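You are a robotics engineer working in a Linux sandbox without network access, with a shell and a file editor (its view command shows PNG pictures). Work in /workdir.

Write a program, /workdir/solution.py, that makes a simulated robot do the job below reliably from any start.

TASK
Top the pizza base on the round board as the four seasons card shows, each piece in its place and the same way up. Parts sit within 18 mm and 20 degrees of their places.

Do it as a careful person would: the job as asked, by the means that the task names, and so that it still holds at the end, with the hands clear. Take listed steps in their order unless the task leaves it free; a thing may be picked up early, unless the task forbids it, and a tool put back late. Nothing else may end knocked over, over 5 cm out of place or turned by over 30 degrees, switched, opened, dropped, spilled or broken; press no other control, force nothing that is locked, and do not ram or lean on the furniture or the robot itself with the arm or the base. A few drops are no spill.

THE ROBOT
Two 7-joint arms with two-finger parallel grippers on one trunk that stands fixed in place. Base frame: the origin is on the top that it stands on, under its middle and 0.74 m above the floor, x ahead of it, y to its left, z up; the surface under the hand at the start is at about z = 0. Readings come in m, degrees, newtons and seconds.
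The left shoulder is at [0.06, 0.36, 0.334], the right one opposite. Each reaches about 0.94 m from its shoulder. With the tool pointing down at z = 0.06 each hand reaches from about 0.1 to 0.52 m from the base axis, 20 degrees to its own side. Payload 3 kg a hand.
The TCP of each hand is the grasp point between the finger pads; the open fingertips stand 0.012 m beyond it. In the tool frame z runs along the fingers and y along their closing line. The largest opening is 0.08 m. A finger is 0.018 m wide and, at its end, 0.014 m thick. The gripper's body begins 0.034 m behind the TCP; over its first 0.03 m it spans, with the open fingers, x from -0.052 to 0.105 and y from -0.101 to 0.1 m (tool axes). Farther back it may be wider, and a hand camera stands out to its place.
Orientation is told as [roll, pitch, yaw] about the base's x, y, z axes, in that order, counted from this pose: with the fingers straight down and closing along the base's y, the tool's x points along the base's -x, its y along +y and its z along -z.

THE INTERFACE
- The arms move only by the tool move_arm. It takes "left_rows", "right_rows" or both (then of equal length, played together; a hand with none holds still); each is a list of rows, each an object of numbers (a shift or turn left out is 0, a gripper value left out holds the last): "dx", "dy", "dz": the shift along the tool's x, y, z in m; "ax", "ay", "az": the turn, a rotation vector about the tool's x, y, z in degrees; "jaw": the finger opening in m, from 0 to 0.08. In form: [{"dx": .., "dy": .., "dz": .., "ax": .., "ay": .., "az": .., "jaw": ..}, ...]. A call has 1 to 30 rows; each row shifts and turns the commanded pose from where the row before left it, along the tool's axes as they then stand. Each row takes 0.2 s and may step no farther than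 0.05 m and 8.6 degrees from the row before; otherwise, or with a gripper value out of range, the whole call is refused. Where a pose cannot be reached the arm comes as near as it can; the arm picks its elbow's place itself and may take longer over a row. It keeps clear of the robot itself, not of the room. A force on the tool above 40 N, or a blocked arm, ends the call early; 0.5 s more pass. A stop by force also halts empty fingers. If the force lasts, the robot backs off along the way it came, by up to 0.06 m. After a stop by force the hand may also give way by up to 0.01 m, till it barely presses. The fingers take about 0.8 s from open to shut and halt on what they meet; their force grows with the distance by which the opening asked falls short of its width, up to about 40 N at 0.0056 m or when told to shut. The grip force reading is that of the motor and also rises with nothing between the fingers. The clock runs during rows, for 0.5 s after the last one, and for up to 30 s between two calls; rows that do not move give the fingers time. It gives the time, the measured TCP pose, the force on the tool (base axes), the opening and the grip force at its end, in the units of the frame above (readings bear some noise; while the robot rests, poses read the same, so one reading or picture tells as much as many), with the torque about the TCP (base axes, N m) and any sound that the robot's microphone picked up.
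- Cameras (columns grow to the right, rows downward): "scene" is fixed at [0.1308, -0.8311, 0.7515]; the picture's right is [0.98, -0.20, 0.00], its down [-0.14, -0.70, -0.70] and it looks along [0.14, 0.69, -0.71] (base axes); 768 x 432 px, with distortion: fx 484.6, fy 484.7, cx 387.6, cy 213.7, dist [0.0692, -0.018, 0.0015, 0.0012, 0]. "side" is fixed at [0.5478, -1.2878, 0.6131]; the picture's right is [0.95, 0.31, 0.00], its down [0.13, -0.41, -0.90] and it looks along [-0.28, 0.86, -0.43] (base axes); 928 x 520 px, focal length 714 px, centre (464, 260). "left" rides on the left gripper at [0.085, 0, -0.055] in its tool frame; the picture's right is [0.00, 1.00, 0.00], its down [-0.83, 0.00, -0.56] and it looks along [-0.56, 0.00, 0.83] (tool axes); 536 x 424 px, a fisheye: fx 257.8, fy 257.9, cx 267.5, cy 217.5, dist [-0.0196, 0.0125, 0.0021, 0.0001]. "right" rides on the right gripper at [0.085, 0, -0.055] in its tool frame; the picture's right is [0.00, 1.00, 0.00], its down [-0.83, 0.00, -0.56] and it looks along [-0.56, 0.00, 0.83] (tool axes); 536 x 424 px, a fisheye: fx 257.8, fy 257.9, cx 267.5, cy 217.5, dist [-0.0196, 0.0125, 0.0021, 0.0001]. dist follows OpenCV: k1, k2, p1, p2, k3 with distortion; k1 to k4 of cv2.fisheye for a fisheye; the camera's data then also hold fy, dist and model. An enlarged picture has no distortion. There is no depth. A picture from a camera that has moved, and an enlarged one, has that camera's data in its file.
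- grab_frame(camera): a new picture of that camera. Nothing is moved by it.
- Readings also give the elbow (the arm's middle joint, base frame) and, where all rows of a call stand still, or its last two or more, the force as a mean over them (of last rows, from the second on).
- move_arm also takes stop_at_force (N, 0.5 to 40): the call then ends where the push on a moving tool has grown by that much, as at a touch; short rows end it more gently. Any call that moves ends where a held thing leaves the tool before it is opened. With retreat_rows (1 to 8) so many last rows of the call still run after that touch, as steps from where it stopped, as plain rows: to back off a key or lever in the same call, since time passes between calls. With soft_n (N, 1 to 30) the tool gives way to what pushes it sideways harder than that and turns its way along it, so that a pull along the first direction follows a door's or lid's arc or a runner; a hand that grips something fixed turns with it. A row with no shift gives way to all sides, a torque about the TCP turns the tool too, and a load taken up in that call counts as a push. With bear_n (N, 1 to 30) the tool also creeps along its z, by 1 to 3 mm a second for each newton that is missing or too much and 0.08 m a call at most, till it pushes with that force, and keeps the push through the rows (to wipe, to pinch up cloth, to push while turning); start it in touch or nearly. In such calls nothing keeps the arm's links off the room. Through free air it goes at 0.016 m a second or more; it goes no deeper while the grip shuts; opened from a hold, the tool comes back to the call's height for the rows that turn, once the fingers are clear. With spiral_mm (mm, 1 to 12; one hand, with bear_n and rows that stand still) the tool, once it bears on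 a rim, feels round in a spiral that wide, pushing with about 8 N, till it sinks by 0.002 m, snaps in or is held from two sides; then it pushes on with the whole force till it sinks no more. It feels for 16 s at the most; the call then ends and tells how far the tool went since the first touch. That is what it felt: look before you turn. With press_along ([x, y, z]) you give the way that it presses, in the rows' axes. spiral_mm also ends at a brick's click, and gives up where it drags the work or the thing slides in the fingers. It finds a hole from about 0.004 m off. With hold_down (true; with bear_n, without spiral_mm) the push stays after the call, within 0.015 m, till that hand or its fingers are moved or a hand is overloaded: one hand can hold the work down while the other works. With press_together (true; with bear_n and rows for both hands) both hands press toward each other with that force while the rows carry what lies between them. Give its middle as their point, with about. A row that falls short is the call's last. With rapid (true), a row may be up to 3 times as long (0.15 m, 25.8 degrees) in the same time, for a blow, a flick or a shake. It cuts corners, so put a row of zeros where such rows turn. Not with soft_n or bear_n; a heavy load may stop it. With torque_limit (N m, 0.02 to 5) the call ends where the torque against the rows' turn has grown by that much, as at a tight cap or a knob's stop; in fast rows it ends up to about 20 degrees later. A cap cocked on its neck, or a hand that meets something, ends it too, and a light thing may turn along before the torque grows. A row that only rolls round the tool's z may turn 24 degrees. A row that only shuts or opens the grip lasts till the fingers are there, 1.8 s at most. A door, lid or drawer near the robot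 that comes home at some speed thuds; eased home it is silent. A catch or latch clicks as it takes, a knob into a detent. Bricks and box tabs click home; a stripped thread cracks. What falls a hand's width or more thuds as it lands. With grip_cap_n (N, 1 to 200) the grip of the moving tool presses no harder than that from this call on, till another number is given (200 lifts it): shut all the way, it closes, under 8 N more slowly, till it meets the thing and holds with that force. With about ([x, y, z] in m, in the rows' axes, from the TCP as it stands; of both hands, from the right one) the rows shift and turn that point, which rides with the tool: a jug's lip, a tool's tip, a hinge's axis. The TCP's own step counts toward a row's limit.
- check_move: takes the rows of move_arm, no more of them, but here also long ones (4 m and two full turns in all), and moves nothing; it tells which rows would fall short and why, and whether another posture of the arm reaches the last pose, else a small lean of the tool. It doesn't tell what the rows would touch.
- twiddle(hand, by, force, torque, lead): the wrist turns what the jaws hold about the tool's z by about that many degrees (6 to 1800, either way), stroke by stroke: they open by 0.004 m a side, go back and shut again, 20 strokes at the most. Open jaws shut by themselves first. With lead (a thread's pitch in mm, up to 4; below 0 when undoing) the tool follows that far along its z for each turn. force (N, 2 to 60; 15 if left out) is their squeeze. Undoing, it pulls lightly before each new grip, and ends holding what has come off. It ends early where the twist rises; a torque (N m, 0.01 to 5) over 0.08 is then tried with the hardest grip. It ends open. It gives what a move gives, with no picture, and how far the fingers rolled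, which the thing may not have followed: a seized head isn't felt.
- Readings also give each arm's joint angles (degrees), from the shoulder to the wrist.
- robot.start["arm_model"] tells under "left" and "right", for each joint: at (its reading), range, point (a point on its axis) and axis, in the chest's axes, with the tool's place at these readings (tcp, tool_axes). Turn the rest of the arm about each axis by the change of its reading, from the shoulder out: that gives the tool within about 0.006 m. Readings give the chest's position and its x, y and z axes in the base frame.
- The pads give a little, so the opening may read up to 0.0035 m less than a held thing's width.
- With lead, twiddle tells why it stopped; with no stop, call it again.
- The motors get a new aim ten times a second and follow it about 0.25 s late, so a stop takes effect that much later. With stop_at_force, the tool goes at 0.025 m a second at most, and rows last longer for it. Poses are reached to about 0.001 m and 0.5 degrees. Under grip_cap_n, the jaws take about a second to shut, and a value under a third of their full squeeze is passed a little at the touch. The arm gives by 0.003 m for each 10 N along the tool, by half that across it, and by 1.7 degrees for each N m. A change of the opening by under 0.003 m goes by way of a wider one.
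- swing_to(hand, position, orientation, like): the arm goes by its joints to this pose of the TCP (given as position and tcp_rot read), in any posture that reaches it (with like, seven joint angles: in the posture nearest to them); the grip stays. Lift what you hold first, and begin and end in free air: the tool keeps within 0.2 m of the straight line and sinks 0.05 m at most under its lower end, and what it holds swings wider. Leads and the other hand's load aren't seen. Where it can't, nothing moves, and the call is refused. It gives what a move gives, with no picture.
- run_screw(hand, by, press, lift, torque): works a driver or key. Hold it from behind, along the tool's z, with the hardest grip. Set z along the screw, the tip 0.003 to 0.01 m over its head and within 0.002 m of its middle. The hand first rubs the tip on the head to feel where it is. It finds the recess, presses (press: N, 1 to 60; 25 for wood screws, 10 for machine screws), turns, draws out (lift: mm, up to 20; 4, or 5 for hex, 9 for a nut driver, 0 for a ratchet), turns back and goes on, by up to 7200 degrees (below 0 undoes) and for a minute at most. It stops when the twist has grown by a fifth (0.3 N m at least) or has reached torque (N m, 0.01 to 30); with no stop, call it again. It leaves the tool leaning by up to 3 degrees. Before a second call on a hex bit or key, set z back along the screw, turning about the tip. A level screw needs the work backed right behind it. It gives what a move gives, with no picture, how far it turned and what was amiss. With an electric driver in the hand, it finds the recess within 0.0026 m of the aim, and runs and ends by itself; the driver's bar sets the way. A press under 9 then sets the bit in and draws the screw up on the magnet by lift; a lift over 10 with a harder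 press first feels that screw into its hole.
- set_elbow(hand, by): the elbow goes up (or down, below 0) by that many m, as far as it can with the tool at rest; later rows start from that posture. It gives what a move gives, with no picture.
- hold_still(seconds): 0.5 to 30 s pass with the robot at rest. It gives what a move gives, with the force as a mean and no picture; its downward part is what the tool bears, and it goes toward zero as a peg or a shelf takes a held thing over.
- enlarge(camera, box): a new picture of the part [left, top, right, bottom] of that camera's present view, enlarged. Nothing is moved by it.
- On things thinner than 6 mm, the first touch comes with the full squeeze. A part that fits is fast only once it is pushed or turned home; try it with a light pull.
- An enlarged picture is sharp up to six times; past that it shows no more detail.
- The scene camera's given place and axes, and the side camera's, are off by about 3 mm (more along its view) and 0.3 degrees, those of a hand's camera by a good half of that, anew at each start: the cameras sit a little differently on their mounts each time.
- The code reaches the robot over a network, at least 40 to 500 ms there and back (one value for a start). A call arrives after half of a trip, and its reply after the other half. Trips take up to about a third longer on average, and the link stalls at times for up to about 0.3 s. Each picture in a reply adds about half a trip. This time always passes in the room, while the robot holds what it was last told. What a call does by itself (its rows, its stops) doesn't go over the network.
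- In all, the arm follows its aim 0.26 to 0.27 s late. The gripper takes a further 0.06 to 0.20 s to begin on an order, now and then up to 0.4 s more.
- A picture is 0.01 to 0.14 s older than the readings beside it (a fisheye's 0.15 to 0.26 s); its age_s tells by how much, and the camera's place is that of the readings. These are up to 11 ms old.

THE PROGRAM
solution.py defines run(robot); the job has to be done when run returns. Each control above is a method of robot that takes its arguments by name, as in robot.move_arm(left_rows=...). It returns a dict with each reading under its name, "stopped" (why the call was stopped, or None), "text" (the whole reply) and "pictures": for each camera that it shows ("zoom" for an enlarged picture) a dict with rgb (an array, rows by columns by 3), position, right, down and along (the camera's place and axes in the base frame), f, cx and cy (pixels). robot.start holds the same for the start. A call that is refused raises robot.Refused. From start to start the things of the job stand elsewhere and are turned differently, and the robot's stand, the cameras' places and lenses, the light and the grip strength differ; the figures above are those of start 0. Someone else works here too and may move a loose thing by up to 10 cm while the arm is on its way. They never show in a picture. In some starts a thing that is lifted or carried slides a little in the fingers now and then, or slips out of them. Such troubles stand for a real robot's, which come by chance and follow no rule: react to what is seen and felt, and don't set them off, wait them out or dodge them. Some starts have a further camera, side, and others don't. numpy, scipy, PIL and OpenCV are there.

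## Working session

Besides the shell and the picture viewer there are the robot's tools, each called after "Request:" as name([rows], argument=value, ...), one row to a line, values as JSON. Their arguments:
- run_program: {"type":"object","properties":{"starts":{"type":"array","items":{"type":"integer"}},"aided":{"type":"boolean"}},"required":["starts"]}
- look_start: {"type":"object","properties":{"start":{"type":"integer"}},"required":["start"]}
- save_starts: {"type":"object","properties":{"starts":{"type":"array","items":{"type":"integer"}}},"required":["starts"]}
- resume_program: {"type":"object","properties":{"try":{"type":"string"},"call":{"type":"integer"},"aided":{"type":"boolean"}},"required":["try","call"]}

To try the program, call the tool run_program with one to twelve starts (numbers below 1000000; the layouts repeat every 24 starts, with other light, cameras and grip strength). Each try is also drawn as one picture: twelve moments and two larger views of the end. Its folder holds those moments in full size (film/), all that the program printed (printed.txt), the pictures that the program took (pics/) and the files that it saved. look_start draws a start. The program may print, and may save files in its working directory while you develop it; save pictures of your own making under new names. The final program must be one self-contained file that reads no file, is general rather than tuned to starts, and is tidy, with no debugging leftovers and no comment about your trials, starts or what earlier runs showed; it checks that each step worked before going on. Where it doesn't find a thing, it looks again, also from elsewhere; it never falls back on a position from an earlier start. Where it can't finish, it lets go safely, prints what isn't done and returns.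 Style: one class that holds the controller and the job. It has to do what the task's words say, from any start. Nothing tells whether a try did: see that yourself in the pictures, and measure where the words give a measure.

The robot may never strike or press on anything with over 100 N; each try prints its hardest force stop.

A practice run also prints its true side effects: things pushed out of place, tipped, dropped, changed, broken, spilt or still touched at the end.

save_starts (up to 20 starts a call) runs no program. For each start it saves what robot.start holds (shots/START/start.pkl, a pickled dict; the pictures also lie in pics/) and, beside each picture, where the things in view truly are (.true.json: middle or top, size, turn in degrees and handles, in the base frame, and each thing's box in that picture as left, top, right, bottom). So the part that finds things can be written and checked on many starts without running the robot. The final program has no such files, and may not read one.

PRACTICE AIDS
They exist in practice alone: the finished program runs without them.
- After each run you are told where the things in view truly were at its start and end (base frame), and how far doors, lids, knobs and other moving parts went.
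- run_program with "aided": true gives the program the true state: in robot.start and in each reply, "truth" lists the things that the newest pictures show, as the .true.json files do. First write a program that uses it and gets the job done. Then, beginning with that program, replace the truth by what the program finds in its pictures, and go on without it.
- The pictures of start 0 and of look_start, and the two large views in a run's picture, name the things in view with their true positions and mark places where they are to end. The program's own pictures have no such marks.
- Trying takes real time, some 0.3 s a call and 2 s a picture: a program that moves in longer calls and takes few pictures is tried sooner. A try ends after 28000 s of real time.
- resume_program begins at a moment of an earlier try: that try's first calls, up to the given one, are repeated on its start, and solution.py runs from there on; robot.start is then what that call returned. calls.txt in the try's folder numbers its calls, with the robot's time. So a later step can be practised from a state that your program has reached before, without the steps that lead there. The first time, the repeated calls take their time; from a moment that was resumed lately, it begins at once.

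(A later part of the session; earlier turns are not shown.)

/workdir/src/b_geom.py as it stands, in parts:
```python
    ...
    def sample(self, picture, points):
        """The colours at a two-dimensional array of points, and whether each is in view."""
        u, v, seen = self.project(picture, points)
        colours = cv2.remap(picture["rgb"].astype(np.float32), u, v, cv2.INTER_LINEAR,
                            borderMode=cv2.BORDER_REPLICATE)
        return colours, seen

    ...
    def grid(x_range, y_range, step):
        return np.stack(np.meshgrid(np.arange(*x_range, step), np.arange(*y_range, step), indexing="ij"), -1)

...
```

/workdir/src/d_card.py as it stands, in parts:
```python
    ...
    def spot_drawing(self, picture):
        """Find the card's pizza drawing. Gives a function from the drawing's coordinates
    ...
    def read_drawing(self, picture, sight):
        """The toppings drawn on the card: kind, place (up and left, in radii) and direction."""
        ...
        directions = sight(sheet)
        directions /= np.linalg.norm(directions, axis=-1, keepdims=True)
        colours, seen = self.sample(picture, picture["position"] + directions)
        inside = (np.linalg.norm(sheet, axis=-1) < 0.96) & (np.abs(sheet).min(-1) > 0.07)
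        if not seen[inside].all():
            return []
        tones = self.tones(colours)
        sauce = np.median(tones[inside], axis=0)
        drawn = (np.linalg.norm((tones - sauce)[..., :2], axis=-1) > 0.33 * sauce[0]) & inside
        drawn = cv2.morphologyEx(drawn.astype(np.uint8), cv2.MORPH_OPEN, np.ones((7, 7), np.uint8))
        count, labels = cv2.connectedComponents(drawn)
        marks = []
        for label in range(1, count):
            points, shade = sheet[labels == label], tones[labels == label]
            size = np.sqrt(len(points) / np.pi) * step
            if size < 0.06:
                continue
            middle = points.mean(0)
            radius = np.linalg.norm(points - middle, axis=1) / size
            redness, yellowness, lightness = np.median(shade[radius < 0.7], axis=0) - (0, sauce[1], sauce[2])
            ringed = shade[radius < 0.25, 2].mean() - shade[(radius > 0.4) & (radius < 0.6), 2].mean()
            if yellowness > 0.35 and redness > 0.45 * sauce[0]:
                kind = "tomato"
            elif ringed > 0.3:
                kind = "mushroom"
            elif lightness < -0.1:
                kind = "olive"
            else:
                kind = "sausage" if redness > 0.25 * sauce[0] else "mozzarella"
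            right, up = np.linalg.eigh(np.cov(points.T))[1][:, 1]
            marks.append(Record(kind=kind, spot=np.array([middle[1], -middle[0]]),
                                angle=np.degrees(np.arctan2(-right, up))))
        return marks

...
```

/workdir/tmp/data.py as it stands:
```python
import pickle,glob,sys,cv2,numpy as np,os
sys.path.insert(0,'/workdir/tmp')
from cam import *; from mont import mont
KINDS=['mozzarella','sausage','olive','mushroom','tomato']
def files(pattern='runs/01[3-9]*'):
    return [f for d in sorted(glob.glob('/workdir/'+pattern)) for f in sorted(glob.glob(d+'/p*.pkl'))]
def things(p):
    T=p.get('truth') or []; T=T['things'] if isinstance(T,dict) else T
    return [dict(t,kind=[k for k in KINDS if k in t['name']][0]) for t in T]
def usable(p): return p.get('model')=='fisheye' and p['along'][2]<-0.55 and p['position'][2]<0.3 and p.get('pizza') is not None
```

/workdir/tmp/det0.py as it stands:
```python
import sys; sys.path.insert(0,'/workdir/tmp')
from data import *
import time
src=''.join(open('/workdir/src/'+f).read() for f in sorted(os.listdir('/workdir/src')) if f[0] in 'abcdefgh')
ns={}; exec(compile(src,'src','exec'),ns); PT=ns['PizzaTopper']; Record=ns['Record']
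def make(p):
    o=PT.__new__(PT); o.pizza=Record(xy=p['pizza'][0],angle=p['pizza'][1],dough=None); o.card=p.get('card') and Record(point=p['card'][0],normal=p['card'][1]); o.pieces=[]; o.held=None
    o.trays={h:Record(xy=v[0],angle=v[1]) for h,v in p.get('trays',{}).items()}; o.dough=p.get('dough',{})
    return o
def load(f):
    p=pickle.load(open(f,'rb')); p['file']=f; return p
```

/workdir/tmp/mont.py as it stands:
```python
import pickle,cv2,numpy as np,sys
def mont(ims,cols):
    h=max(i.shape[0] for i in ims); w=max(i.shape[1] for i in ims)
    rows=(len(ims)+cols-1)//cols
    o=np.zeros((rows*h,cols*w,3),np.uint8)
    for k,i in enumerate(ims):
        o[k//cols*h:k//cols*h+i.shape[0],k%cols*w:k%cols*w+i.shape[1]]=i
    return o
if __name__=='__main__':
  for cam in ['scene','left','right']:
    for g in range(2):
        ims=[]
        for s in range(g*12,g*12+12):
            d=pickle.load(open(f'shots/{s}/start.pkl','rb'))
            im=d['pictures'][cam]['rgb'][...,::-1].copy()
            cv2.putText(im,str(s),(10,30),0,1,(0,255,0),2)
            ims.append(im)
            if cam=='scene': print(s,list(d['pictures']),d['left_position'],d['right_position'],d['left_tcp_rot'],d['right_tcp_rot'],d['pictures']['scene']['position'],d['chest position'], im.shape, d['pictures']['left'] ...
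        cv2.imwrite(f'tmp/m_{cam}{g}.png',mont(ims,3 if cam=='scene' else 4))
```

```bash
cd /workdir && python3 - <<'E'
import re,glob,numpy as np
for d in sorted(glob.glob('runs/040*')):
    L=open(d+'/log.txt').read()
    R=[(m[1],m[2],int(m[3]),int(m[4]),np.array(eval(m[5])),np.array(eval(m[6]))) for m in re.finditer(r'RESID (\w+) (\w+) ok=(\d) rest=(\d) d=(\[.*?\]) r=(\[.*?\])',L)]
    for name,sel in (('rest',lambda r:r[3]),('go norest',lambda r:r[1]=='go' and not r[3]),('take',lambda r:r[1]=='take'),('lower',lambda r:r[1]=='lower')):
        D=np.array([r[4] for r in R if sel(r) and r[2]]); A=np.array([r[5] for r in R if sel(r) and r[2]])
        print(d[-8:],name,len(D),'mean',D.mean(0).round(1),'sd',D.std(0).round(1),'max',np.abs(D).max(0),'rot',np.abs(A).max(0))
E
```

```text
start230 rest 77 mean [-0.3  0.2 -0.1] sd [1.  1.4 1.1] max [2.5 3.6 2.8] rot [0.4 0.4 0.5]
start230 go norest 26 mean [-0.1  0.3 -0.1] sd [1.2 1.4 1. ] max [2.7 3.7 2.1] rot [0.4 0.3 0.3]
start230 take 19 mean [-0.2  0.1 -0.2] sd [1.  1.2 0.9] max [2.5 2.4 1.7] rot [0.4 0.3 0.3]
start230 lower 9 mean [-0.1  0.1  0.1] sd [1.  1.5 0.6] max [1.8 2.8 1. ] rot [0.3 0.3 0.3]
start231 rest 77 mean [-0.5  0.1 -0.2] sd [1.2 1.1 1.1] max [5.7 2.6 3.9] rot [0.4 0.4 0.5]
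start231 go norest 26 mean [-0.6 -0.3 -0.2] sd [1.1 1.  1.1] max [3.2 2.5 3.3] rot [0.5 0.5 0.5]
start231 take 22 mean [-0.5  0.  -0.5] sd [1.  0.8 1. ] max [2.5 2.2 3.2] rot [0.3 0.3 0.5]
start231 lower 11 mean [-0.2 -0.3  0.2] sd [1.5 0.7 0.6] max [3.  1.7 1.1] rot [0.2 0.5 0.5]
start232 rest 122 mean [-0.7  0.3 -0.6] sd [0.8 1.  0.8] max [2.5 2.7 2.4] rot [0.4 0.6 0.4]
start232 go norest 29 mean [-0.6  0.  -0.6] sd [1.  1.2 0.8] max [3.2 3.  2.3] rot [0.4 0.6 0.5]
start232 take 24 mean [-0.8  0.1 -1. ] sd [0.9 1.  0.9] max [2.3 1.9 2.7] rot [0.3 0.5 0.4]
start232 lower 9 mean [-0.8 -0.  -0.6] sd [0.9 1.3 0.5] max [2.1 2.6 1.6] rot [0.3 0.6 0.5]
```

```bash
cd /workdir/tmp && cat > card1.py <<'E'
from det0 import *
import cv2
from mont import mont
ims=[]
for f in sys.argv[1:]:
    p=load(f); o=make(p); s=o.spot_drawing(p)
    ims.append(cv2.resize(p['rgb'][...,::-1],(536,424)))
    if s is None: print(f,'none'); ims.append(ims[-1]*0); continue
    sheet=o.grid((-1.2,1.2),(-1.2,1.2),2.4/424)[::-1,:,::-1]
    d=s(sheet); d/=np.linalg.norm(d,axis=-1,keepdims=True)
    c,_=o.sample(p,p['position']+d); im=np.zeros((424,536,3),np.uint8); im[:,:424]=c[:424,:424,::-1]; ims.append(im)
    print(f,[(m.kind[:4],*m.spot.round(2).tolist()) for m in o.read_drawing(p,s)])
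cv2.imwrite('/workdir/tmp/card1.png',mont(ims,2))
E
python3 card1.py ../runs/040_start232/p00[234].pkl
```

```text
../runs/040_start232/p002.pkl [('mush', -0.23, 0.75), ('oliv', 0.23, 0.75), ('mush', -0.56, 0.56), ('oliv', 0.56, 0.55), ('mozz', -0.28, 0.28), ('mozz', 0.28, 0.28), ('mush', -0.75, 0.23), ('oliv', 0.75, 0.23), ('toma', -0.75, -0.23), ('mozz', -0.28, -0.29), ('mozz', 0.28, -0.29), ('saus', 0.75, -0.23), ('toma', -0.56, -0.56), ('saus', 0.56, -0.56), ('saus', -0.23, -0.75), ('saus', 0.23, -0.75)]
../runs/040_start232/p003.pkl [('mush', -0.23, 0.76), ('oliv', 0.23, 0.75), ('mush', -0.56, 0.56), ('oliv', 0.56, 0.56), ('mozz', -0.28, 0.28), ('mozz', 0.28, 0.29), ('mush', -0.75, 0.23), ('oliv', 0.75, 0.23), ('toma', -0.75, -0.23), ('mozz', -0.28, -0.29), ('mozz', 0.29, -0.28), ('saus', 0.75, -0.23), ('toma', -0.56, -0.56), ('saus', 0.56, -0.56), ('toma', -0.23, -0.75), ('saus', 0.23, -0.75)]
../runs/040_start232/p004.pkl [('mush', -0.23, 0.75), ('oliv', 0.23, 0.76), ('mush', -0.56, 0.56), ('oliv', 0.56, 0.56), ('mozz', -0.29, 0.28), ('mozz', 0.28, 0.28), ('mush', -0.75, 0.23), ('oliv', 0.75, 0.23), ('toma', -0.75, -0.23), ('mozz', -0.28, -0.29), ('mozz', 0.28, -0.29), ('saus', 0.75, -0.23), ('toma', -0.55, -0.56), ('saus', 0.56, -0.56), ('saus', -0.23, -0.75), ('saus', 0.23, -0.75)]
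```

View /workdir/tmp/card1.png

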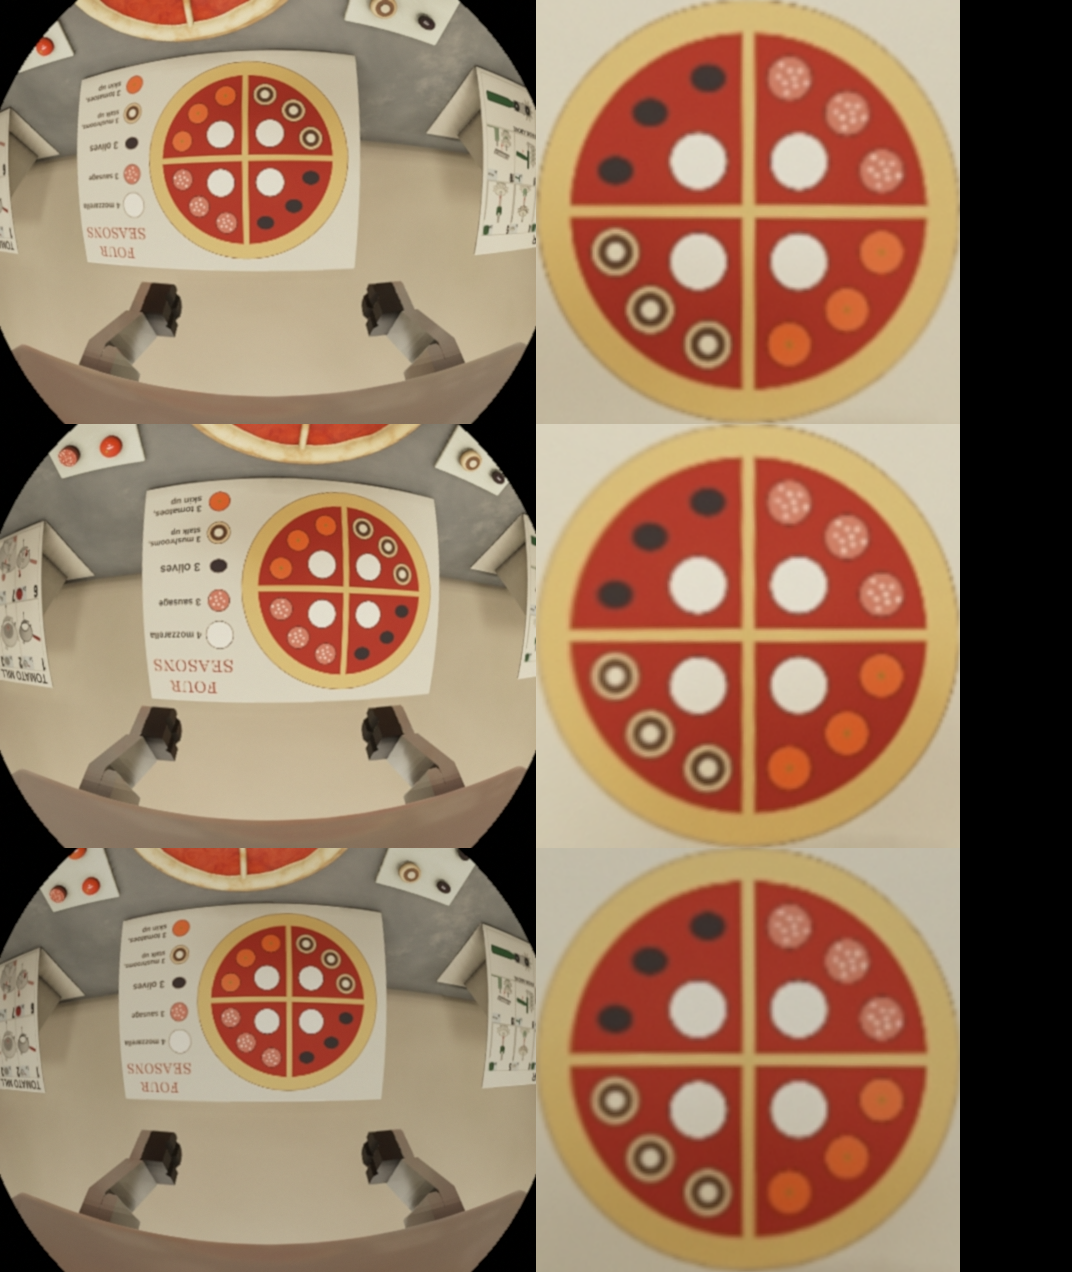

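```bash
cd /workdir/tmp && cat > card2.py <<'E'
from det0 import *
import cv2
from multiprocessing import Pool
def feats(f):
    p=load(f)
    if p.get('by')!='read_card': return []
    self=make(p); sight=self.spot_drawing(p); picture=p
    if sight is None: return [(f,'none',None)]
    step = 0.01
    sheet = self.grid((-1.0, 1.001), (-1.0, 1.001), step)
    directions = sight(sheet)
    directions /= np.linalg.norm(directions, axis=-1, keepdims=True)
    colours, seen = self.sample(picture, picture["position"] + directions)
    inside = (np.linalg.norm(sheet, axis=-1) < 0.96) & (np.abs(sheet).min(-1) > 0.07)
    if not seen[inside].all(): return [(f,'cut',None)]
    tones = self.tones(colours); sauce = np.median(tones[inside], axis=0)
    P={'mozzarella':[(a*32,b*32) for a in(1,-1) for b in(1,-1)]}
    for k,(a,b) in dict(olive=(1,1),sausage=(1,-1),mushroom=(-1,1),tomato=(-1,-1)).items(): P[k]=[(a*x,b*y) for x,y in((86,26),(63.5,63.5),(26,86))]
    out=[]
    dist=np.linalg.norm((tones - sauce)[..., :2], axis=-1)/sauce[0]
    bg=inside.copy()
    for k,pl in P.items():
        for up,left in pl:
            middle=np.array([-left,up])/114; size={'mozzarella':.16,'olive':.085}.get(k,.125)
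            radius=np.linalg.norm(sheet-middle,axis=-1)/size; bg&=radius>1.4
            r,y,l=np.median(tones[radius<.7],axis=0)
            ringed = tones[radius < 0.25, 2].mean() - tones[(radius > 0.4) & (radius < 0.6), 2].mean()
            out.append((f,k,[r/sauce[0],y-sauce[1],l-sauce[2],ringed,np.percentile(dist[radius<.8],10),(y-sauce[1])/sauce[0],*sauce]))
    out.append((f,'sauce',[0,0,0,0,np.percentile(dist[bg],99),0,*sauce]))
    m=self.read_drawing(p,sight)
    if sorted(x.kind for x in m)!=sorted(k for k in P for _ in P[k]): out.append((f,'wrong',None))
    return out
fs=sorted(glob.glob('/workdir/runs/*/p00[2-7].pkl'))
with Pool(8) as pool: R=sum(pool.map(feats,fs),[])
pickle.dump(R,open('card2.pkl','wb'))
print(len({r[0] for r in R}),'pictures',len({r[0].split('start')[1].split('/')[0] for r in R}),'starts')
for r in R:
    if r[2] is None: print(r[0][14:],r[1])
np.set_printoptions(precision=2,suppress=True,linewidth=200)
print('red/s yel light ringed dist yel/s  sauce')
for k in ('mozzarella','sausage','tomato','olive','mushroom','sauce'):
    A=np.array([r[2] for r in R if r[1]==k]); print(k); print('  min',A.min(0)); print('  med',np.median(A,0)); print('  max',A.max(0))
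E
python3 card2.py
```

```text
86 pictures 36 starts
030_start216/p002.pkl wrong
040_start232/p002.pkl wrong
040_start232/p004.pkl wrong
red/s yel light ringed dist yel/s  sauce
mozzarella
  min [-0.01 -0.2   0.64 -0.    0.91 -0.21  0.91  0.11  4.4 ]
  med [ 0.03 -0.13  0.79  0.    0.97 -0.13  1.    0.21  4.62]
  max [ 0.09 -0.08  0.87  0.    1.02 -0.09  1.08  0.28  4.88]
sausage
  min [ 0.37 -0.1   0.44 -0.02  0.45 -0.11  0.91  0.11  4.4 ]
  med [ 0.42 -0.05  0.51  0.    0.49 -0.05  1.    0.21  4.62]
  max [ 0.48 -0.02  0.56  0.03  0.55 -0.02  1.08  0.28  4.88]
tomato
  min [ 0.67  0.29  0.18 -0.04  0.42  0.3   0.91  0.11  4.4 ]
  med [ 0.86  0.59  0.32 -0.02  0.53  0.59  1.    0.21  4.62]
  max [ 0.95  0.64  0.44 -0.    0.59  0.66  1.08  0.28  4.88]
olive
  min [ 0.05 -0.22 -0.6  -0.01  0.58 -0.23  0.91  0.11  4.4 ]
  med [ 0.1  -0.2  -0.53  0.    0.73 -0.2   1.    0.21  4.62]
  max [ 0.17 -0.18 -0.47  0.01  0.87 -0.18  1.08  0.28  4.88]
mushroom
  min [ 0.15 -0.02 -0.31  0.57  0.61 -0.02  0.91  0.11  4.4 ]
  med [ 0.25  0.05 -0.05  0.78  0.69  0.05  1.    0.21  4.62]
  max [0.36 0.13 0.23 0.96 0.79 0.12 1.08 0.28 4.88]
sauce
  min [0.   0.   0.   0.   0.08 0.   0.91 0.11 4.4 ]
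  med [0.   0.   0.   0.   0.12 0.   1.   0.21 4.62]
  max [0.   0.   0.   0.   0.18 0.   1.08 0.28 4.88]
```

```bash
cd /workdir && python3 - <<'E'
p='src/d_card.py'; s=open(p).read()
old=s[s.index('            if yellowness > 0.35 and'):s.index('            right, up = np.linalg.eigh')]
new='''            if ringed > 0.3:
                kind = "mushroom"
            elif lightness < -0.15:
                kind = "olive"
            elif yellowness > 0.12:
                kind = "tomato"
            else:
                kind = "sausage" if redness > 0.22 * sauce[0] else "mozzarella"
'''
s=s.replace(old,new).replace("> 0.33 * sauce[0]) & inside","> 0.29 * sauce[0]) & inside")
open(p,'w').write(s)
E
cd tmp; python3 card2.py | head -4; cd ..; python3 - <<'E'
import re,glob,numpy as np
np.set_printoptions(precision=2,suppress=True)
A=[];B=[]
for d in sorted(glob.glob('runs/040*')):
    L=open(d+'/log.txt').read()
    R=[(m[1],m[2],int(m[3]),int(m[4]),np.array(eval(m[5])),np.array(eval(m[6]))) for m in re.finditer(r'RESID (\w+) (\w+) ok=(\d) rest=(\d) d=(\[.*?\]) r=(\[.*?\])',L)]
    for a,b in zip(R,R[1:]):
        if b[1]=='take' and a[3] and b[2]: A.append(np.r_[a[4],b[4]])
        if b[1]=='lower' and b[2]: B.append(np.r_[a[4],b[4]])
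for X in (A,B):
    X=np.array(X); print(len(X),'sd before',X[:,:3].std(0),'after',X[:,3:].std(0),'diff',(X[:,3:]-X[:,:3]).std(0),'mean diff',(X[:,3:]-X[:,:3]).mean(0),'corr',[round(np.corrcoef(X[:,i],X[:,i+3])[0,1],2) for i in range(3)])
E
grep -E "RESID left" runs/040_start231/log.txt | cut -c10-90 | head -70
```

```text
86 pictures 36 starts
red/s yel light ringed dist yel/s  sauce
mozzarella
  min [-0.01 -0.2   0.64 -0.    0.91 -0.21  0.91  0.11  4.4 ]
47 sd before [0.82 1.21 1.19] after [1.03 0.99 0.92] diff [0.81 0.64 0.74] mean diff [-0.   -0.11  0.06] corr [np.float64(0.64), np.float64(0.85), np.float64(0.78)]
29 sd before [1.06 1.32 0.76] after [1.23 1.2  0.69] diff [0.65 0.67 0.46] mean diff [ 0.08 -0.11 -0.09] corr [np.float64(0.85), np.float64(0.86), np.float64(0.8)]
left go ok=1 rest=2 d=[-1.9, -0.1, -0.5] r=[0.0, 0.0, -0.0]
left go ok=1 rest=2 d=[-0.0, -0.2, 1.5] r=[-0.2, -0.0, 0.3]
left go ok=1 rest=2 d=[0.3, -0.1, 0.4] r=[-0.2, -0.0, -0.0]
left go ok=1 rest=2 d=[-0.6, -0.4, 0.9] r=[0.1, -0.1, 0.3]
left go ok=1 rest=2 d=[-1.0, 0.8, 0.7] r=[0.1, -0.2, 0.3]
left go ok=1 rest=2 d=[0.2, 0.5, 0.3] r=[0.1, -0.2, 0.3]
left go ok=1 rest=0 d=[-0.6, -0.0, 1.7] r=[-0.2, -0.1, 0.2]
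left go ok=1 rest=2 d=[-1.1, 0.8, -0.8] r=[0.1, -0.2, 0.2]
left go ok=1 rest=2 d=[-0.1, -0.7, -0.4] r=[0.1, -0.2, 0.2]
left take ok=1 rest=0 d=[0.0, 0.2, 0.2] r=[0.1, -0.1, 0.2]
left shut ok=1 rest=0 d=[0.2, 0.1, -0.2] r=[0.1, -0.2, 0.2]
left shut ok=1 rest=0 d=[0.2, 0.2, -0.2] r=[0.1, -0.2, 0.2]
left shut ok=1 rest=0 d=[0.2, 0.2, -0.3] r=[0.1, -0.2, 0.2]
left shut ok=1 rest=0 d=[0.2, 0.2, -0.3] r=[0.1, -0.2, 0.2]
left shut ok=1 rest=0 d=[0.1, 0.0, -0.2] r=[0.1, -0.2, 0.2]
left shut ok=1 rest=0 d=[0.1, 0.0, -0.2] r=[0.1, -0.2, 0.2]
left shut ok=1 rest=0 d=[0.1, 0.0, -0.3] r=[0.1, -0.2, 0.2]
left shut ok=1 rest=0 d=[0.1, 0.0, -0.4] r=[0.1, -0.2, 0.2]
left shut ok=1 rest=0 d=[0.1, 0.0, -0.4] r=[0.1, -0.2, 0.2]
left go ok=1 rest=2 d=[0.7, 0.7, -0.5] r=[0.1, 0.1, 0.1]
left go ok=1 rest=0 d=[0.4, 0.9, -0.2] r=[0.1, 0.1, 0.1]
left lower ok=1 rest=0 d=[1.1, -0.0, -0.5] r=[0.1, 0.1, 0.1]
left let_go ok=1 rest=0 d=[1.0, -0.0, -0.5] r=[0.1, 0.1, 0.1]
left let_go ok=1 rest=0 d=[0.2, -0.2, -0.4] r=[0.1, 0.1, 0.1]
left go ok=1 rest=2 d=[-0.9, 0.6, -0.5] r=[-0.0, -0.1, 0.0]
left go ok=1 rest=0 d=[2.1, -1.8, 0.1] r=[-0.3, 0.1, 0.0]
left go ok=1 rest=2 d=[-0.0, -0.7, -0.2] r=[-0.1, 0.1, 0.0]
left go ok=1 rest=2 d=[0.7, -0.2, -0.9] r=[-0.1, 0.1, 0.0]
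left take ok=1 rest=0 d=[-0.3, -0.7, -0.9] r=[-0.1, 0.2, 0.0]
left take ok=1 rest=0 d=[-0.3, -0.7, -0.5] r=[-0.1, 0.1, 0.0]
left shut ok=1 rest=0 d=[-0.3, -0.7, -0.6] r=[-0.1, 0.1, 0.0]
left shut ok=1 rest=0 d=[-0.3, -0.6, -0.7] r=[-0.1, 0.1, 0.0]
left shut ok=1 rest=0 d=[-0.2, -0.6, -0.7] r=[-0.1, 0.1, 0.0]
left go ok=1 rest=2 d=[-0.1, 0.1, -1.3] r=[0.0, 0.2, -0.1]
left go ok=1 rest=0 d=[0.0, 0.9, -0.1] r=[0.0, 0.2, -0.1]
left lower ok=1 rest=0 d=[0.7, -0.3, -0.6] r=[0.0, 0.2, -0.1]
left let_go ok=1 rest=0 d=[0.7, -0.3, -0.6] r=[-0.1, 0.2, -0.1]
left let_go ok=1 rest=0 d=[0.5, 0.2, -2.3] r=[0.0, 0.2, -0.1]
left go ok=1 rest=2 d=[0.5, 0.2, -1.6] r=[0.0, 0.2, -0.1]
left go ok=1 rest=0 d=[-0.8, -0.8, -1.9] r=[-0.3, 0.1, -0.1]
left go ok=1 rest=2 d=[-0.6, 0.8, -3.9] r=[-0.1, 0.2, -0.3]
left go ok=1 rest=2 d=[-1.1, 0.7, -2.9] r=[-0.1, 0.2, -0.2]
left take ok=1 rest=0 d=[-1.6, 0.4, -2.2] r=[-0.1, 0.2, -0.2]
left take ok=1 rest=0 d=[-0.7, -0.6, -3.2] r=[-0.1, 0.2, -0.2]
left shut ok=1 rest=0 d=[-0.7, -0.6, -3.2] r=[-0.1, 0.2, -0.2]
left go ok=1 rest=2 d=[-1.6, 0.1, -1.3] r=[0.0, 0.2, 0.0]
left go ok=1 rest=0 d=[-1.1, 0.5, -3.3] r=[0.0, 0.2, -0.1]
left lower ok=0 rest=0 d=[-0.9, -0.9, -1.5] r=[0.0, 0.2, -0.1]
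left let_go ok=1 rest=0 d=[0.0, 0.1, -0.1] r=[0.0, 0.0, 0.0]
left let_go ok=1 rest=0 d=[-1.0, 0.8, 0.6] r=[0.0, 0.2, -0.0]
left go ok=1 rest=2 d=[-0.3, 2.1, 0.5] r=[0.0, 0.2, -0.1]
left go ok=1 rest=2 d=[1.0, 1.1, -1.0] r=[0.1, 0.0, -0.0]
left go ok=1 rest=2 d=[0.3, -0.1, -1.0] r=[-0.1, 0.2, 0.1]
left take ok=1 rest=0 d=[-0.5, 0.1, -1.0] r=[-0.1, 0.2, 0.2]
left take ok=1 rest=0 d=[-0.7, -0.1, -0.9] r=[-0.1, 0.2, 0.1]
left shut ok=1 rest=0 d=[-0.7, -0.1, -1.1] r=[-0.1, 0.2, 0.1]
left go ok=1 rest=2 d=[-1.3, 1.0, -1.9] r=[0.0, -0.3, 0.1]
left go ok=1 rest=0 d=[-1.1, 0.4, -0.8] r=[-0.0, 0.0, 0.1]
left lower ok=0 rest=0 d=[0.3, 0.8, -0.0] r=[0.1, 0.0, 0.2]
left let_go ok=1 rest=0 d=[0.0, 0.0, 0.0] r=[0.0, 0.0, 0.0]
left let_go ok=1 rest=0 d=[0.1, 0.1, -0.1] r=[0.0, 0.0, 0.0]
left go ok=1 rest=2 d=[-0.2, 0.1, 0.9] r=[-0.1, -0.0, -0.3]
left go ok=1 rest=2 d=[-0.4, -0.3, -2.2] r=[-0.1, -0.2, -0.3]
left go ok=1 rest=2 d=[0.1, -0.2, -1.9] r=[-0.1, -0.2, -0.3]
left take ok=1 rest=0 d=[-0.1, -0.0, -0.8] r=[-0.1, -0.2, -0.3]
left take ok=1 rest=0 d=[-0.3, 0.2, -0.4] r=[-0.1, -0.2, -0.3]
left shut ok=1 rest=0 d=[-0.3, 0.3, -0.5] r=[-0.1, -0.2, -0.3]
left go ok=1 rest=2 d=[-0.7, -0.0, -1.0] r=[-0.4, -0.1, -0.2]
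left go ok=1 rest=0 d=[-0.0, -0.5, -0.4] r=[-0.4, -0.1, -0.2]
left lower ok=0 rest=0 d=[0.1, -0.5, -0.3] r=[-0.4, -0.1, -0.2]
```

```bash
cd /workdir && for s in 152 141 123; do echo == $s; awk '/SECOND PART/{f=1} f' runs/039_start$s/log.txt | grep -E -B16 "RECOVER the fingers did not" | grep -E "PLAN|picture|sees|shut|stop_at|RECOVER" | sed -e 's/q=\[.*\] {/{/' -e 's/move_arm move<//' -e 's/F=\[[^]]*\]//' | cut -c1-170 | head -36; done
```

```text
== 152
   picture 81
   sees oliv(335,96,16) mozz(326,-218) mozz(390,-151) mozz(324,-151) mush!(277,-204) mush!(411,-211) saus(419,-244) saus(442,-211) oliv(420,-121,-86) toma!(361,-235) toma
   picture 82
   sees oliv(420,-120,-86) oliv(419,-32,4)
   PLAN olive left [ 0.419 -0.032] cost 13.7 lean 12 hold 0.0125 take_yaw -86 lay_yaw -0.988 lay_z 0.033
   picture 83
   sees mush(449,70) oliv(419,-31,14)
359 take<take<transfer t=681.5 left rows=8 pos=[0.4188, -0.031, 0.0245] rot=[-0.1, 12.0, -86.1]  gap=0.0388 g=0.5 {'stop_at_force': 3}
361 shut<take<take t=688.8 left rows=1 pos=[0.419, -0.0322, 0.0294] rot=[0.3, 11.7, -86.1]  gap=0.0136 g=7.0 {'grip_cap_n': 7}
   RECOVER the fingers did not close well on the olive
   picture 84
   sees oliv(335,96,12) mozz(326,-218) mozz(390,-150) mozz(324,-151) mush!(277,-203) oliv(419,-31,4) mush!(411,-211) saus(442,-210) saus(419,-244) oliv(420,-120,-90) toma
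   picture 85
   sees oliv(420,-120,86) oliv(419,-31,4)
   PLAN olive left [ 0.419 -0.031] cost 15.2 lean 12 hold 0.0125 take_yaw -86 lay_yaw -1.09 lay_z 0.033
   picture 86
   sees mush(449,70) oliv(417,-28,-16)
370 take<take<transfer t=706.9 left rows=8 pos=[0.4185, -0.0303, 0.0242] rot=[-0.1, 12.1, -86.1]  gap=0.0390 g=0.2 {'stop_at_force': 3}
372 shut<take<take t=710.5 left rows=1 pos=[0.4188, -0.0322, 0.0294] rot=[0.2, 11.8, -86.1]  gap=0.0091 g=4.2 {'grip_cap_n': 7}
   RECOVER the fingers did not close well on the olive
   picture 91
   sees mozz(323,-153) oliv(383,-97,86) oliv(420,-122,-90) mush!(410,-211) mozz(389,-152)
   picture 92
   sees oliv(384,-94,-90) oliv(420,-120,-86) oliv(419,-30,12)
   PLAN olive left [ 0.419 -0.03 ] cost 15.6 lean 18 hold 0.0292 take_yaw 12 lay_yaw -92.4 lay_z 0.0497
   picture 93
   sees oliv(384,-93,-90) oliv(418,-31,0)
396 take<take<transfer t=754.1 left rows=3 pos=[0.4179, -0.03, 0.0431] rot=[0.2, 18.2, 12.0]  gap=0.0333 g=0.0 {'stop_at_force': 3}
397 shut<take<take t=757.0 left rows=1 pos=[0.4179, -0.03, 0.043] rot=[0.2, 18.1, 12.0]  gap=0.0007 g=0.2 {'grip_cap_n': 7}
   RECOVER the fingers did not close well on the olive
   picture 94
   sees mozz(326,-218) mozz(390,-151) mush!(277,-204) mozz(324,-151) oliv(384,-95,-90) mush!(411,-211) saus(419,-244) oliv(419,-30,4) saus(442,-210) oliv(421,-120,-90) to
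   picture 95
   sees oliv(384,-94,-90) oliv(420,-120,-90) oliv(418,-31,12)
   PLAN olive left [ 0.418 -0.031] cost 17.3 lean 12 hold 0.0301 take_yaw 12 lay_yaw -92.3 lay_z 0.0506
   picture 96
== 141
   picture 74
   sees mush!(400,-231) mush(409,-167) toma!(400,-101) saus(386,-272) saus(445,-212) saus(422,-253) toma!(342,-235)
   picture 75
   sees oliv(342,102,4) oliv(319,-21,-18) mozz(266,47) mush(334,40) mozz(277,110)
   PLAN olive left [ 0.319 -0.021] cost 19.1 lean 0 hold 0.032 take_yaw -18 lay_yaw -87.4 lay_z 0.0525
   picture 76
   sees oliv(319,-21,-14) mozz(267,47)
312 take<take<transfer t=600.3 left rows=2 pos=[0.3187, -0.021, 0.0425] rot=[0.2, 0.5, -18.2]  gap=0.0328 g=0.0 {'stop_at_force': 3}
314 shut<take<take t=604.1 left rows=1 pos=[0.3186, -0.021, 0.0442] rot=[0.2, 0.4, -18.2]  gap=0.0011 g=0.1 {'grip_cap_n': 7}
   RECOVER the fingers did not close well on the olive
   picture 77
   sees oliv(342,101,0) oliv(319,-21,-12) oliv(407,94,38) mozz(323,-154) toma!(400,-96) mush(409,-166) toma(296,-211) mush(330,38) mozz(266,47) mozz(277,110)
   picture 78
   sees oliv(342,101,4) oliv(319,-21,-12) mozz(266,47) mush(333,40) mozz(277,110)
   PLAN olive left [ 0.319 -0.021] cost 20.2 lean 0 hold 0.032 take_yaw -12 lay_yaw -87.7 lay_z 0.0525
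   picture 79
   sees oliv(320,-22,-18) mozz(266,47)
323 take<take<transfer t=616.2 left rows=2 pos=[0.3183, -0.0216, 0.0426] rot=[0.2, 0.3, -12.2]  gap=0.0330 g=0.0 {'stop_at_force': 3}
325 shut<take<take t=619.8 left rows=1 pos=[0.3183, -0.0219, 0.0435] rot=[0.2, 0.3, -12.1]  gap=0.0002 g=0.2 {'grip_cap_n': 7}
   RECOVER the fingers did not close well on the olive
== 123
   picture 70
   sees mozz(330,-221) toma(401,-136) mush!(433,-230) mozz(323,-157) toma!(397,-212) oliv(430,-119,-64) saus(389,-271)
   picture 71
   sees mush!(434,-233) saus(388,-274) toma!(397,-214) toma!(286,-21) oliv(431,-119,-64) toma(400,-136) mozz(322,-157)
   PLAN olive right [ 0.431 -0.119] cost 20.9 lean 0 hold 0.012 take_yaw 26 lay_yaw 1.36 lay_z 0.0325
   picture 72
   sees toma!(397,-216) toma(401,-136) oliv(431,-119,-64)
320 take<take<transfer t=632.6 right rows=8 pos=[0.4299, -0.1165, 0.0457] rot=[0.1, -0.2, 25.9]  gap=0.0389 g=0.0 {'stop_at_force': 3}
321 shut<take<take t=638.5 right rows=1 pos=[0.4308, -0.1173, 0.05] rot=[0.5, -0.1, 25.9]  gap=0.0000 g=15.3 {'grip_cap_n': 7} STOP stopped in row 1 (right hand): the hel
   RECOVER the fingers did not close well on the olive
```

```bash
cd /workdir && grep -E -A22 "PLAN mozz" runs/039_start112/log.txt | grep -E "PLAN|shut|let_go|lower|RECOVER|SECOND" | sed -e 's/q=\[.*\] {/{/' -e 's/move_arm move<//' -e 's/rot=\[[^]]*\]//' | cut -c1-170 | head -80
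```

```text
   PLAN mozzarella left [0.247 0.05 ] cost 0.373 lean 0 hold 0.002 take_yaw 0 lay_yaw -56 lay_z 0.0225
142 shut<take<take t=288.0 left rows=1 pos=[0.2462, 0.05, 0.0217]  F=[0.1, -0.4, 0.4] gap=0.0355 g=0.6 {'grip_cap_n': 1}
143 shut<take<take t=289.1 left rows=1 pos=[0.2462, 0.05, 0.0217]  F=[0.1, 0.8, -0.3] gap=0.0513 g=0.2 {}
144 shut<take<take t=291.7 left rows=1 pos=[0.2461, 0.05, 0.0215]  F=[0.3, -0.2, 0.2] gap=0.0330 g=2.9 {'grip_cap_n': 1}
145 go<travel<lower t=295.4 left rows=15 pos=[0.2942, -0.2201, 0.0537]  F=[-0.4, -0.3, 0.0] gap=0.0330 g=2.4 {}
146 lower<run<run t=297.8 left rows=7 pos=[0.2926, -0.2187, 0.0336]  F=[0.0, 0.6, 1.0] gap=0.0330 g=2.6 {'stop_at_force': 2.5} STOP stopped in row 7 (left hand): the forc
147 let_go<run<run t=298.9 left rows=1 pos=[0.2926, -0.2187, 0.0335]  F=[-0.1, 0.0, -0.2] gap=0.0410 g=0.1 {}
148 let_go<run<run t=300.2 left rows=3 pos=[0.2931, -0.2187, 0.0553]  F=[0.3, 0.4, 0.3] gap=0.0410 g=0.2 {}
   PLAN mozzarella right [ 0.25  -0.393] cost 6.61 lean 24 hold 0.002 take_yaw -8 lay_yaw 0 lay_z 0.0105
158 shut<take<take t=319.8 right rows=1 pos=[0.2501, -0.3948, 0.025]  F=[0.8, -0.8, 0.3] gap=0.0331 g=4.4 {'grip_cap_n': 1}
159 go<travel<lower t=323.4 right rows=14 pos=[0.4536, -0.5148, 0.0431]  F=[0.1, 0.1, 0.1] gap=0.0328 g=3.4 {}
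160 lower<run<run t=325.8 right rows=7 pos=[0.456, -0.5148, 0.025]  F=[0.7, -1.1, 0.6] gap=0.0328 g=3.9 {'stop_at_force': 2.5} STOP stopped in row 7 (right hand): the for
161 let_go<run<run t=326.9 right rows=1 pos=[0.456, -0.5148, 0.025]  F=[0.0, -0.1, 0.3] gap=0.0405 g=0.1 {}
162 let_go<run<run t=328.2 right rows=3 pos=[0.456, -0.5131, 0.0461]  F=[-0.3, 0.1, 0.5] gap=0.0405 g=0.0 {}
   PLAN olive left [0.452 0.102] cost 4.84 lean 12 hold 0.002 take_yaw -102 lay_yaw -1.57 lay_z 0.0225
   PLAN mozzarella right [ 0.293 -0.22 ] cost 3.46 lean 18 hold 0.002 take_yaw 76 lay_yaw -36 lay_z 0.0232
247 shut<take<take t=480.6 right rows=1 pos=[0.2932, -0.2201, 0.0361]  F=[0.1, 0.1, 0.6] gap=0.0341 g=2.0 {'grip_cap_n': 1}
250 go<travel<lower t=487.2 right rows=4 pos=[0.3215, -0.2181, 0.0566]  F=[0.4, -0.2, -0.7] gap=0.0339 g=1.5 {}
251 lower<lay<transfer t=489.3 right rows=7 pos=[0.3236, -0.2182, 0.0378]  F=[-0.7, -0.3, -0.4] gap=0.0339 g=1.2 {'stop_at_force': 2.5}
252 let_go<lay<transfer t=490.4 right rows=1 pos=[0.3238, -0.2185, 0.0377]  F=[-0.2, 0.3, 0.3] gap=0.0409 g=0.1 {}
253 let_go<lay<transfer t=491.6 right rows=3 pos=[0.3225, -0.2187, 0.0586]  F=[0.1, 0.2, -0.5] gap=0.0409 g=0.0 {}
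   PLAN mozzarella right [ 0.24  -0.458] cost 4.19 lean 30 hold 0.002 take_yaw -4 lay_yaw -40 lay_z 0.0225
270 shut<take<take t=524.7 right rows=1 pos=[0.2393, -0.4583, 0.0261]  F=[-0.2, 0.1, -0.4] gap=0.0353 g=1.4 {'grip_cap_n': 1}
271 shut<take<take t=525.8 right rows=1 pos=[0.2393, -0.4583, 0.026]  F=[-0.3, 0.5, -0.7] gap=0.0504 g=0.1 {}
272 shut<take<take t=528.6 right rows=1 pos=[0.2395, -0.4582, 0.026]  F=[-0.3, 0.1, 1.2] gap=0.0320 g=12.0 {'grip_cap_n': 1}
275 go<travel<lower t=535.9 right rows=3 pos=[0.3871, -0.2171, 0.0561]  F=[0.8, -0.4, -0.6] gap=0.0282 g=3.6 {}
276 lower<lay<transfer t=538.2 right rows=7 pos=[0.3866, -0.2176, 0.0395]  F=[0.5, 0.0, 0.4] gap=0.0283 g=3.7 {'stop_at_force': 2.5} STOP stopped in row 7 (right hand): t
277 let_go<lay<transfer t=539.8 right rows=1 pos=[0.3866, -0.2176, 0.0395]  F=[0.6, -0.3, -0.3] gap=0.0416 g=0.1 {}
278 let_go<lay<transfer t=541.1 right rows=3 pos=[0.3864, -0.2184, 0.0618]  F=[0.0, 0.8, 0.4] gap=0.0416 g=0.1 {}
   PLAN mozzarella left [0.253 0.113] cost 2.79 lean 0 hold 0.002 take_yaw -12 lay_yaw 28 lay_z 0.026
386 shut<take<take t=750.1 left rows=1 pos=[0.2539, 0.1144, 0.0223]  F=[0.5, 0.2, 0.2] gap=0.0349 g=1.0 {'grip_cap_n': 1}
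389 go<travel<lower t=756.6 left rows=2 pos=[0.3874, -0.1568, 0.0605]  F=[0.2, 0.5, -0.3] gap=0.0349 g=0.9 {}
390 lower<lay<transfer t=758.7 left rows=7 pos=[0.3867, -0.156, 0.0395]  F=[0.7, -0.1, -0.9] gap=0.0349 g=0.9 {'stop_at_force': 2.5}
391 let_go<lay<transfer t=759.8 left rows=1 pos=[0.3867, -0.156, 0.0396]  F=[0.2, 0.4, 0.4] gap=0.0410 g=0.0 {}
392 let_go<lay<transfer t=761.1 left rows=3 pos=[0.3864, -0.1546, 0.0607]  F=[0.0, -0.7, -0.4] gap=0.0410 g=0.0 {}
   PLAN mozzarella right [ 0.455 -0.515] cost 4.64 lean 0 hold 0.002 take_yaw 0 lay_yaw 92 lay_z 0.026
488 shut<take<take t=975.9 right rows=1 pos=[0.4534, -0.513, 0.0245]  F=[0.4, -0.7, -0.9] gap=0.0359 g=1.1 {'grip_cap_n': 1}
489 shut<take<take t=977.0 right rows=1 pos=[0.4534, -0.513, 0.0244]  F=[0.7, -1.0, -1.0] gap=0.0508 g=0.1 {}
490 shut<take<take t=978.9 right rows=1 pos=[0.4535, -0.513, 0.0244]  F=[0.3, 0.1, 0.4] gap=0.0363 g=0.3 {'grip_cap_n': 1}
491 shut<take<take t=980.0 right rows=1 pos=[0.4534, -0.513, 0.0243]  F=[-0.3, 0.0, 0.2] gap=0.0510 g=0.1 {}
492 shut<take<take t=982.7 right rows=1 pos=[0.4535, -0.513, 0.0244]  F=[0.0, 0.2, 0.7] gap=0.0350 g=1.0 {'grip_cap_n': 1}
493 shut<take<take t=983.8 right rows=1 pos=[0.4535, -0.513, 0.0243]  F=[-0.4, 0.6, 0.1] gap=0.0514 g=0.1 {}
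494 shut<take<take t=986.0 right rows=1 pos=[0.4536, -0.513, 0.0243]  F=[0.2, 0.4, 0.7] gap=0.0362 g=0.4 {'grip_cap_n': 1}
495 shut<take<take t=987.4 right rows=1 pos=[0.4536, -0.513, 0.0243]  F=[0.9, 0.1, 0.5] gap=0.0512 g=0.1 {}
496 shut<take<take t=989.4 right rows=1 pos=[0.4536, -0.5129, 0.0243]  F=[0.1, 0.9, -0.1] gap=0.0367 g=0.4 {'grip_cap_n': 1}
497 shut<take<take t=990.9 right rows=1 pos=[0.4536, -0.5129, 0.0242]  F=[-0.1, -0.7, 0.1] gap=0.0505 g=0.0 {}
498 shut<take<take t=992.8 right rows=1 pos=[0.4536, -0.5129, 0.0242]  F=[1.0, 0.5, -0.3] gap=0.0361 g=0.9 {'grip_cap_n': 1}
499 shut<take<take t=993.9 right rows=1 pos=[0.4536, -0.5129, 0.0241]  F=[-0.5, 0.5, 0.6] gap=0.0515 g=0.0 {}
500 shut<take<take t=995.8 right rows=1 pos=[0.4537, -0.5129, 0.0241]  F=[0.9, -0.5, 0.1] gap=0.0369 g=1.1 {'grip_cap_n': 1}
501 shut<take<take t=996.9 right rows=1 pos=[0.4537, -0.5128, 0.0241]  F=[0.4, -0.1, 0.0] gap=0.0509 g=0.1 {}
502 shut<take<take t=999.2 right rows=1 pos=[0.4533, -0.5126, 0.0242]  F=[0.5, 0.0, 0.1] gap=0.0354 g=1.2 {'grip_cap_n': 1}
```

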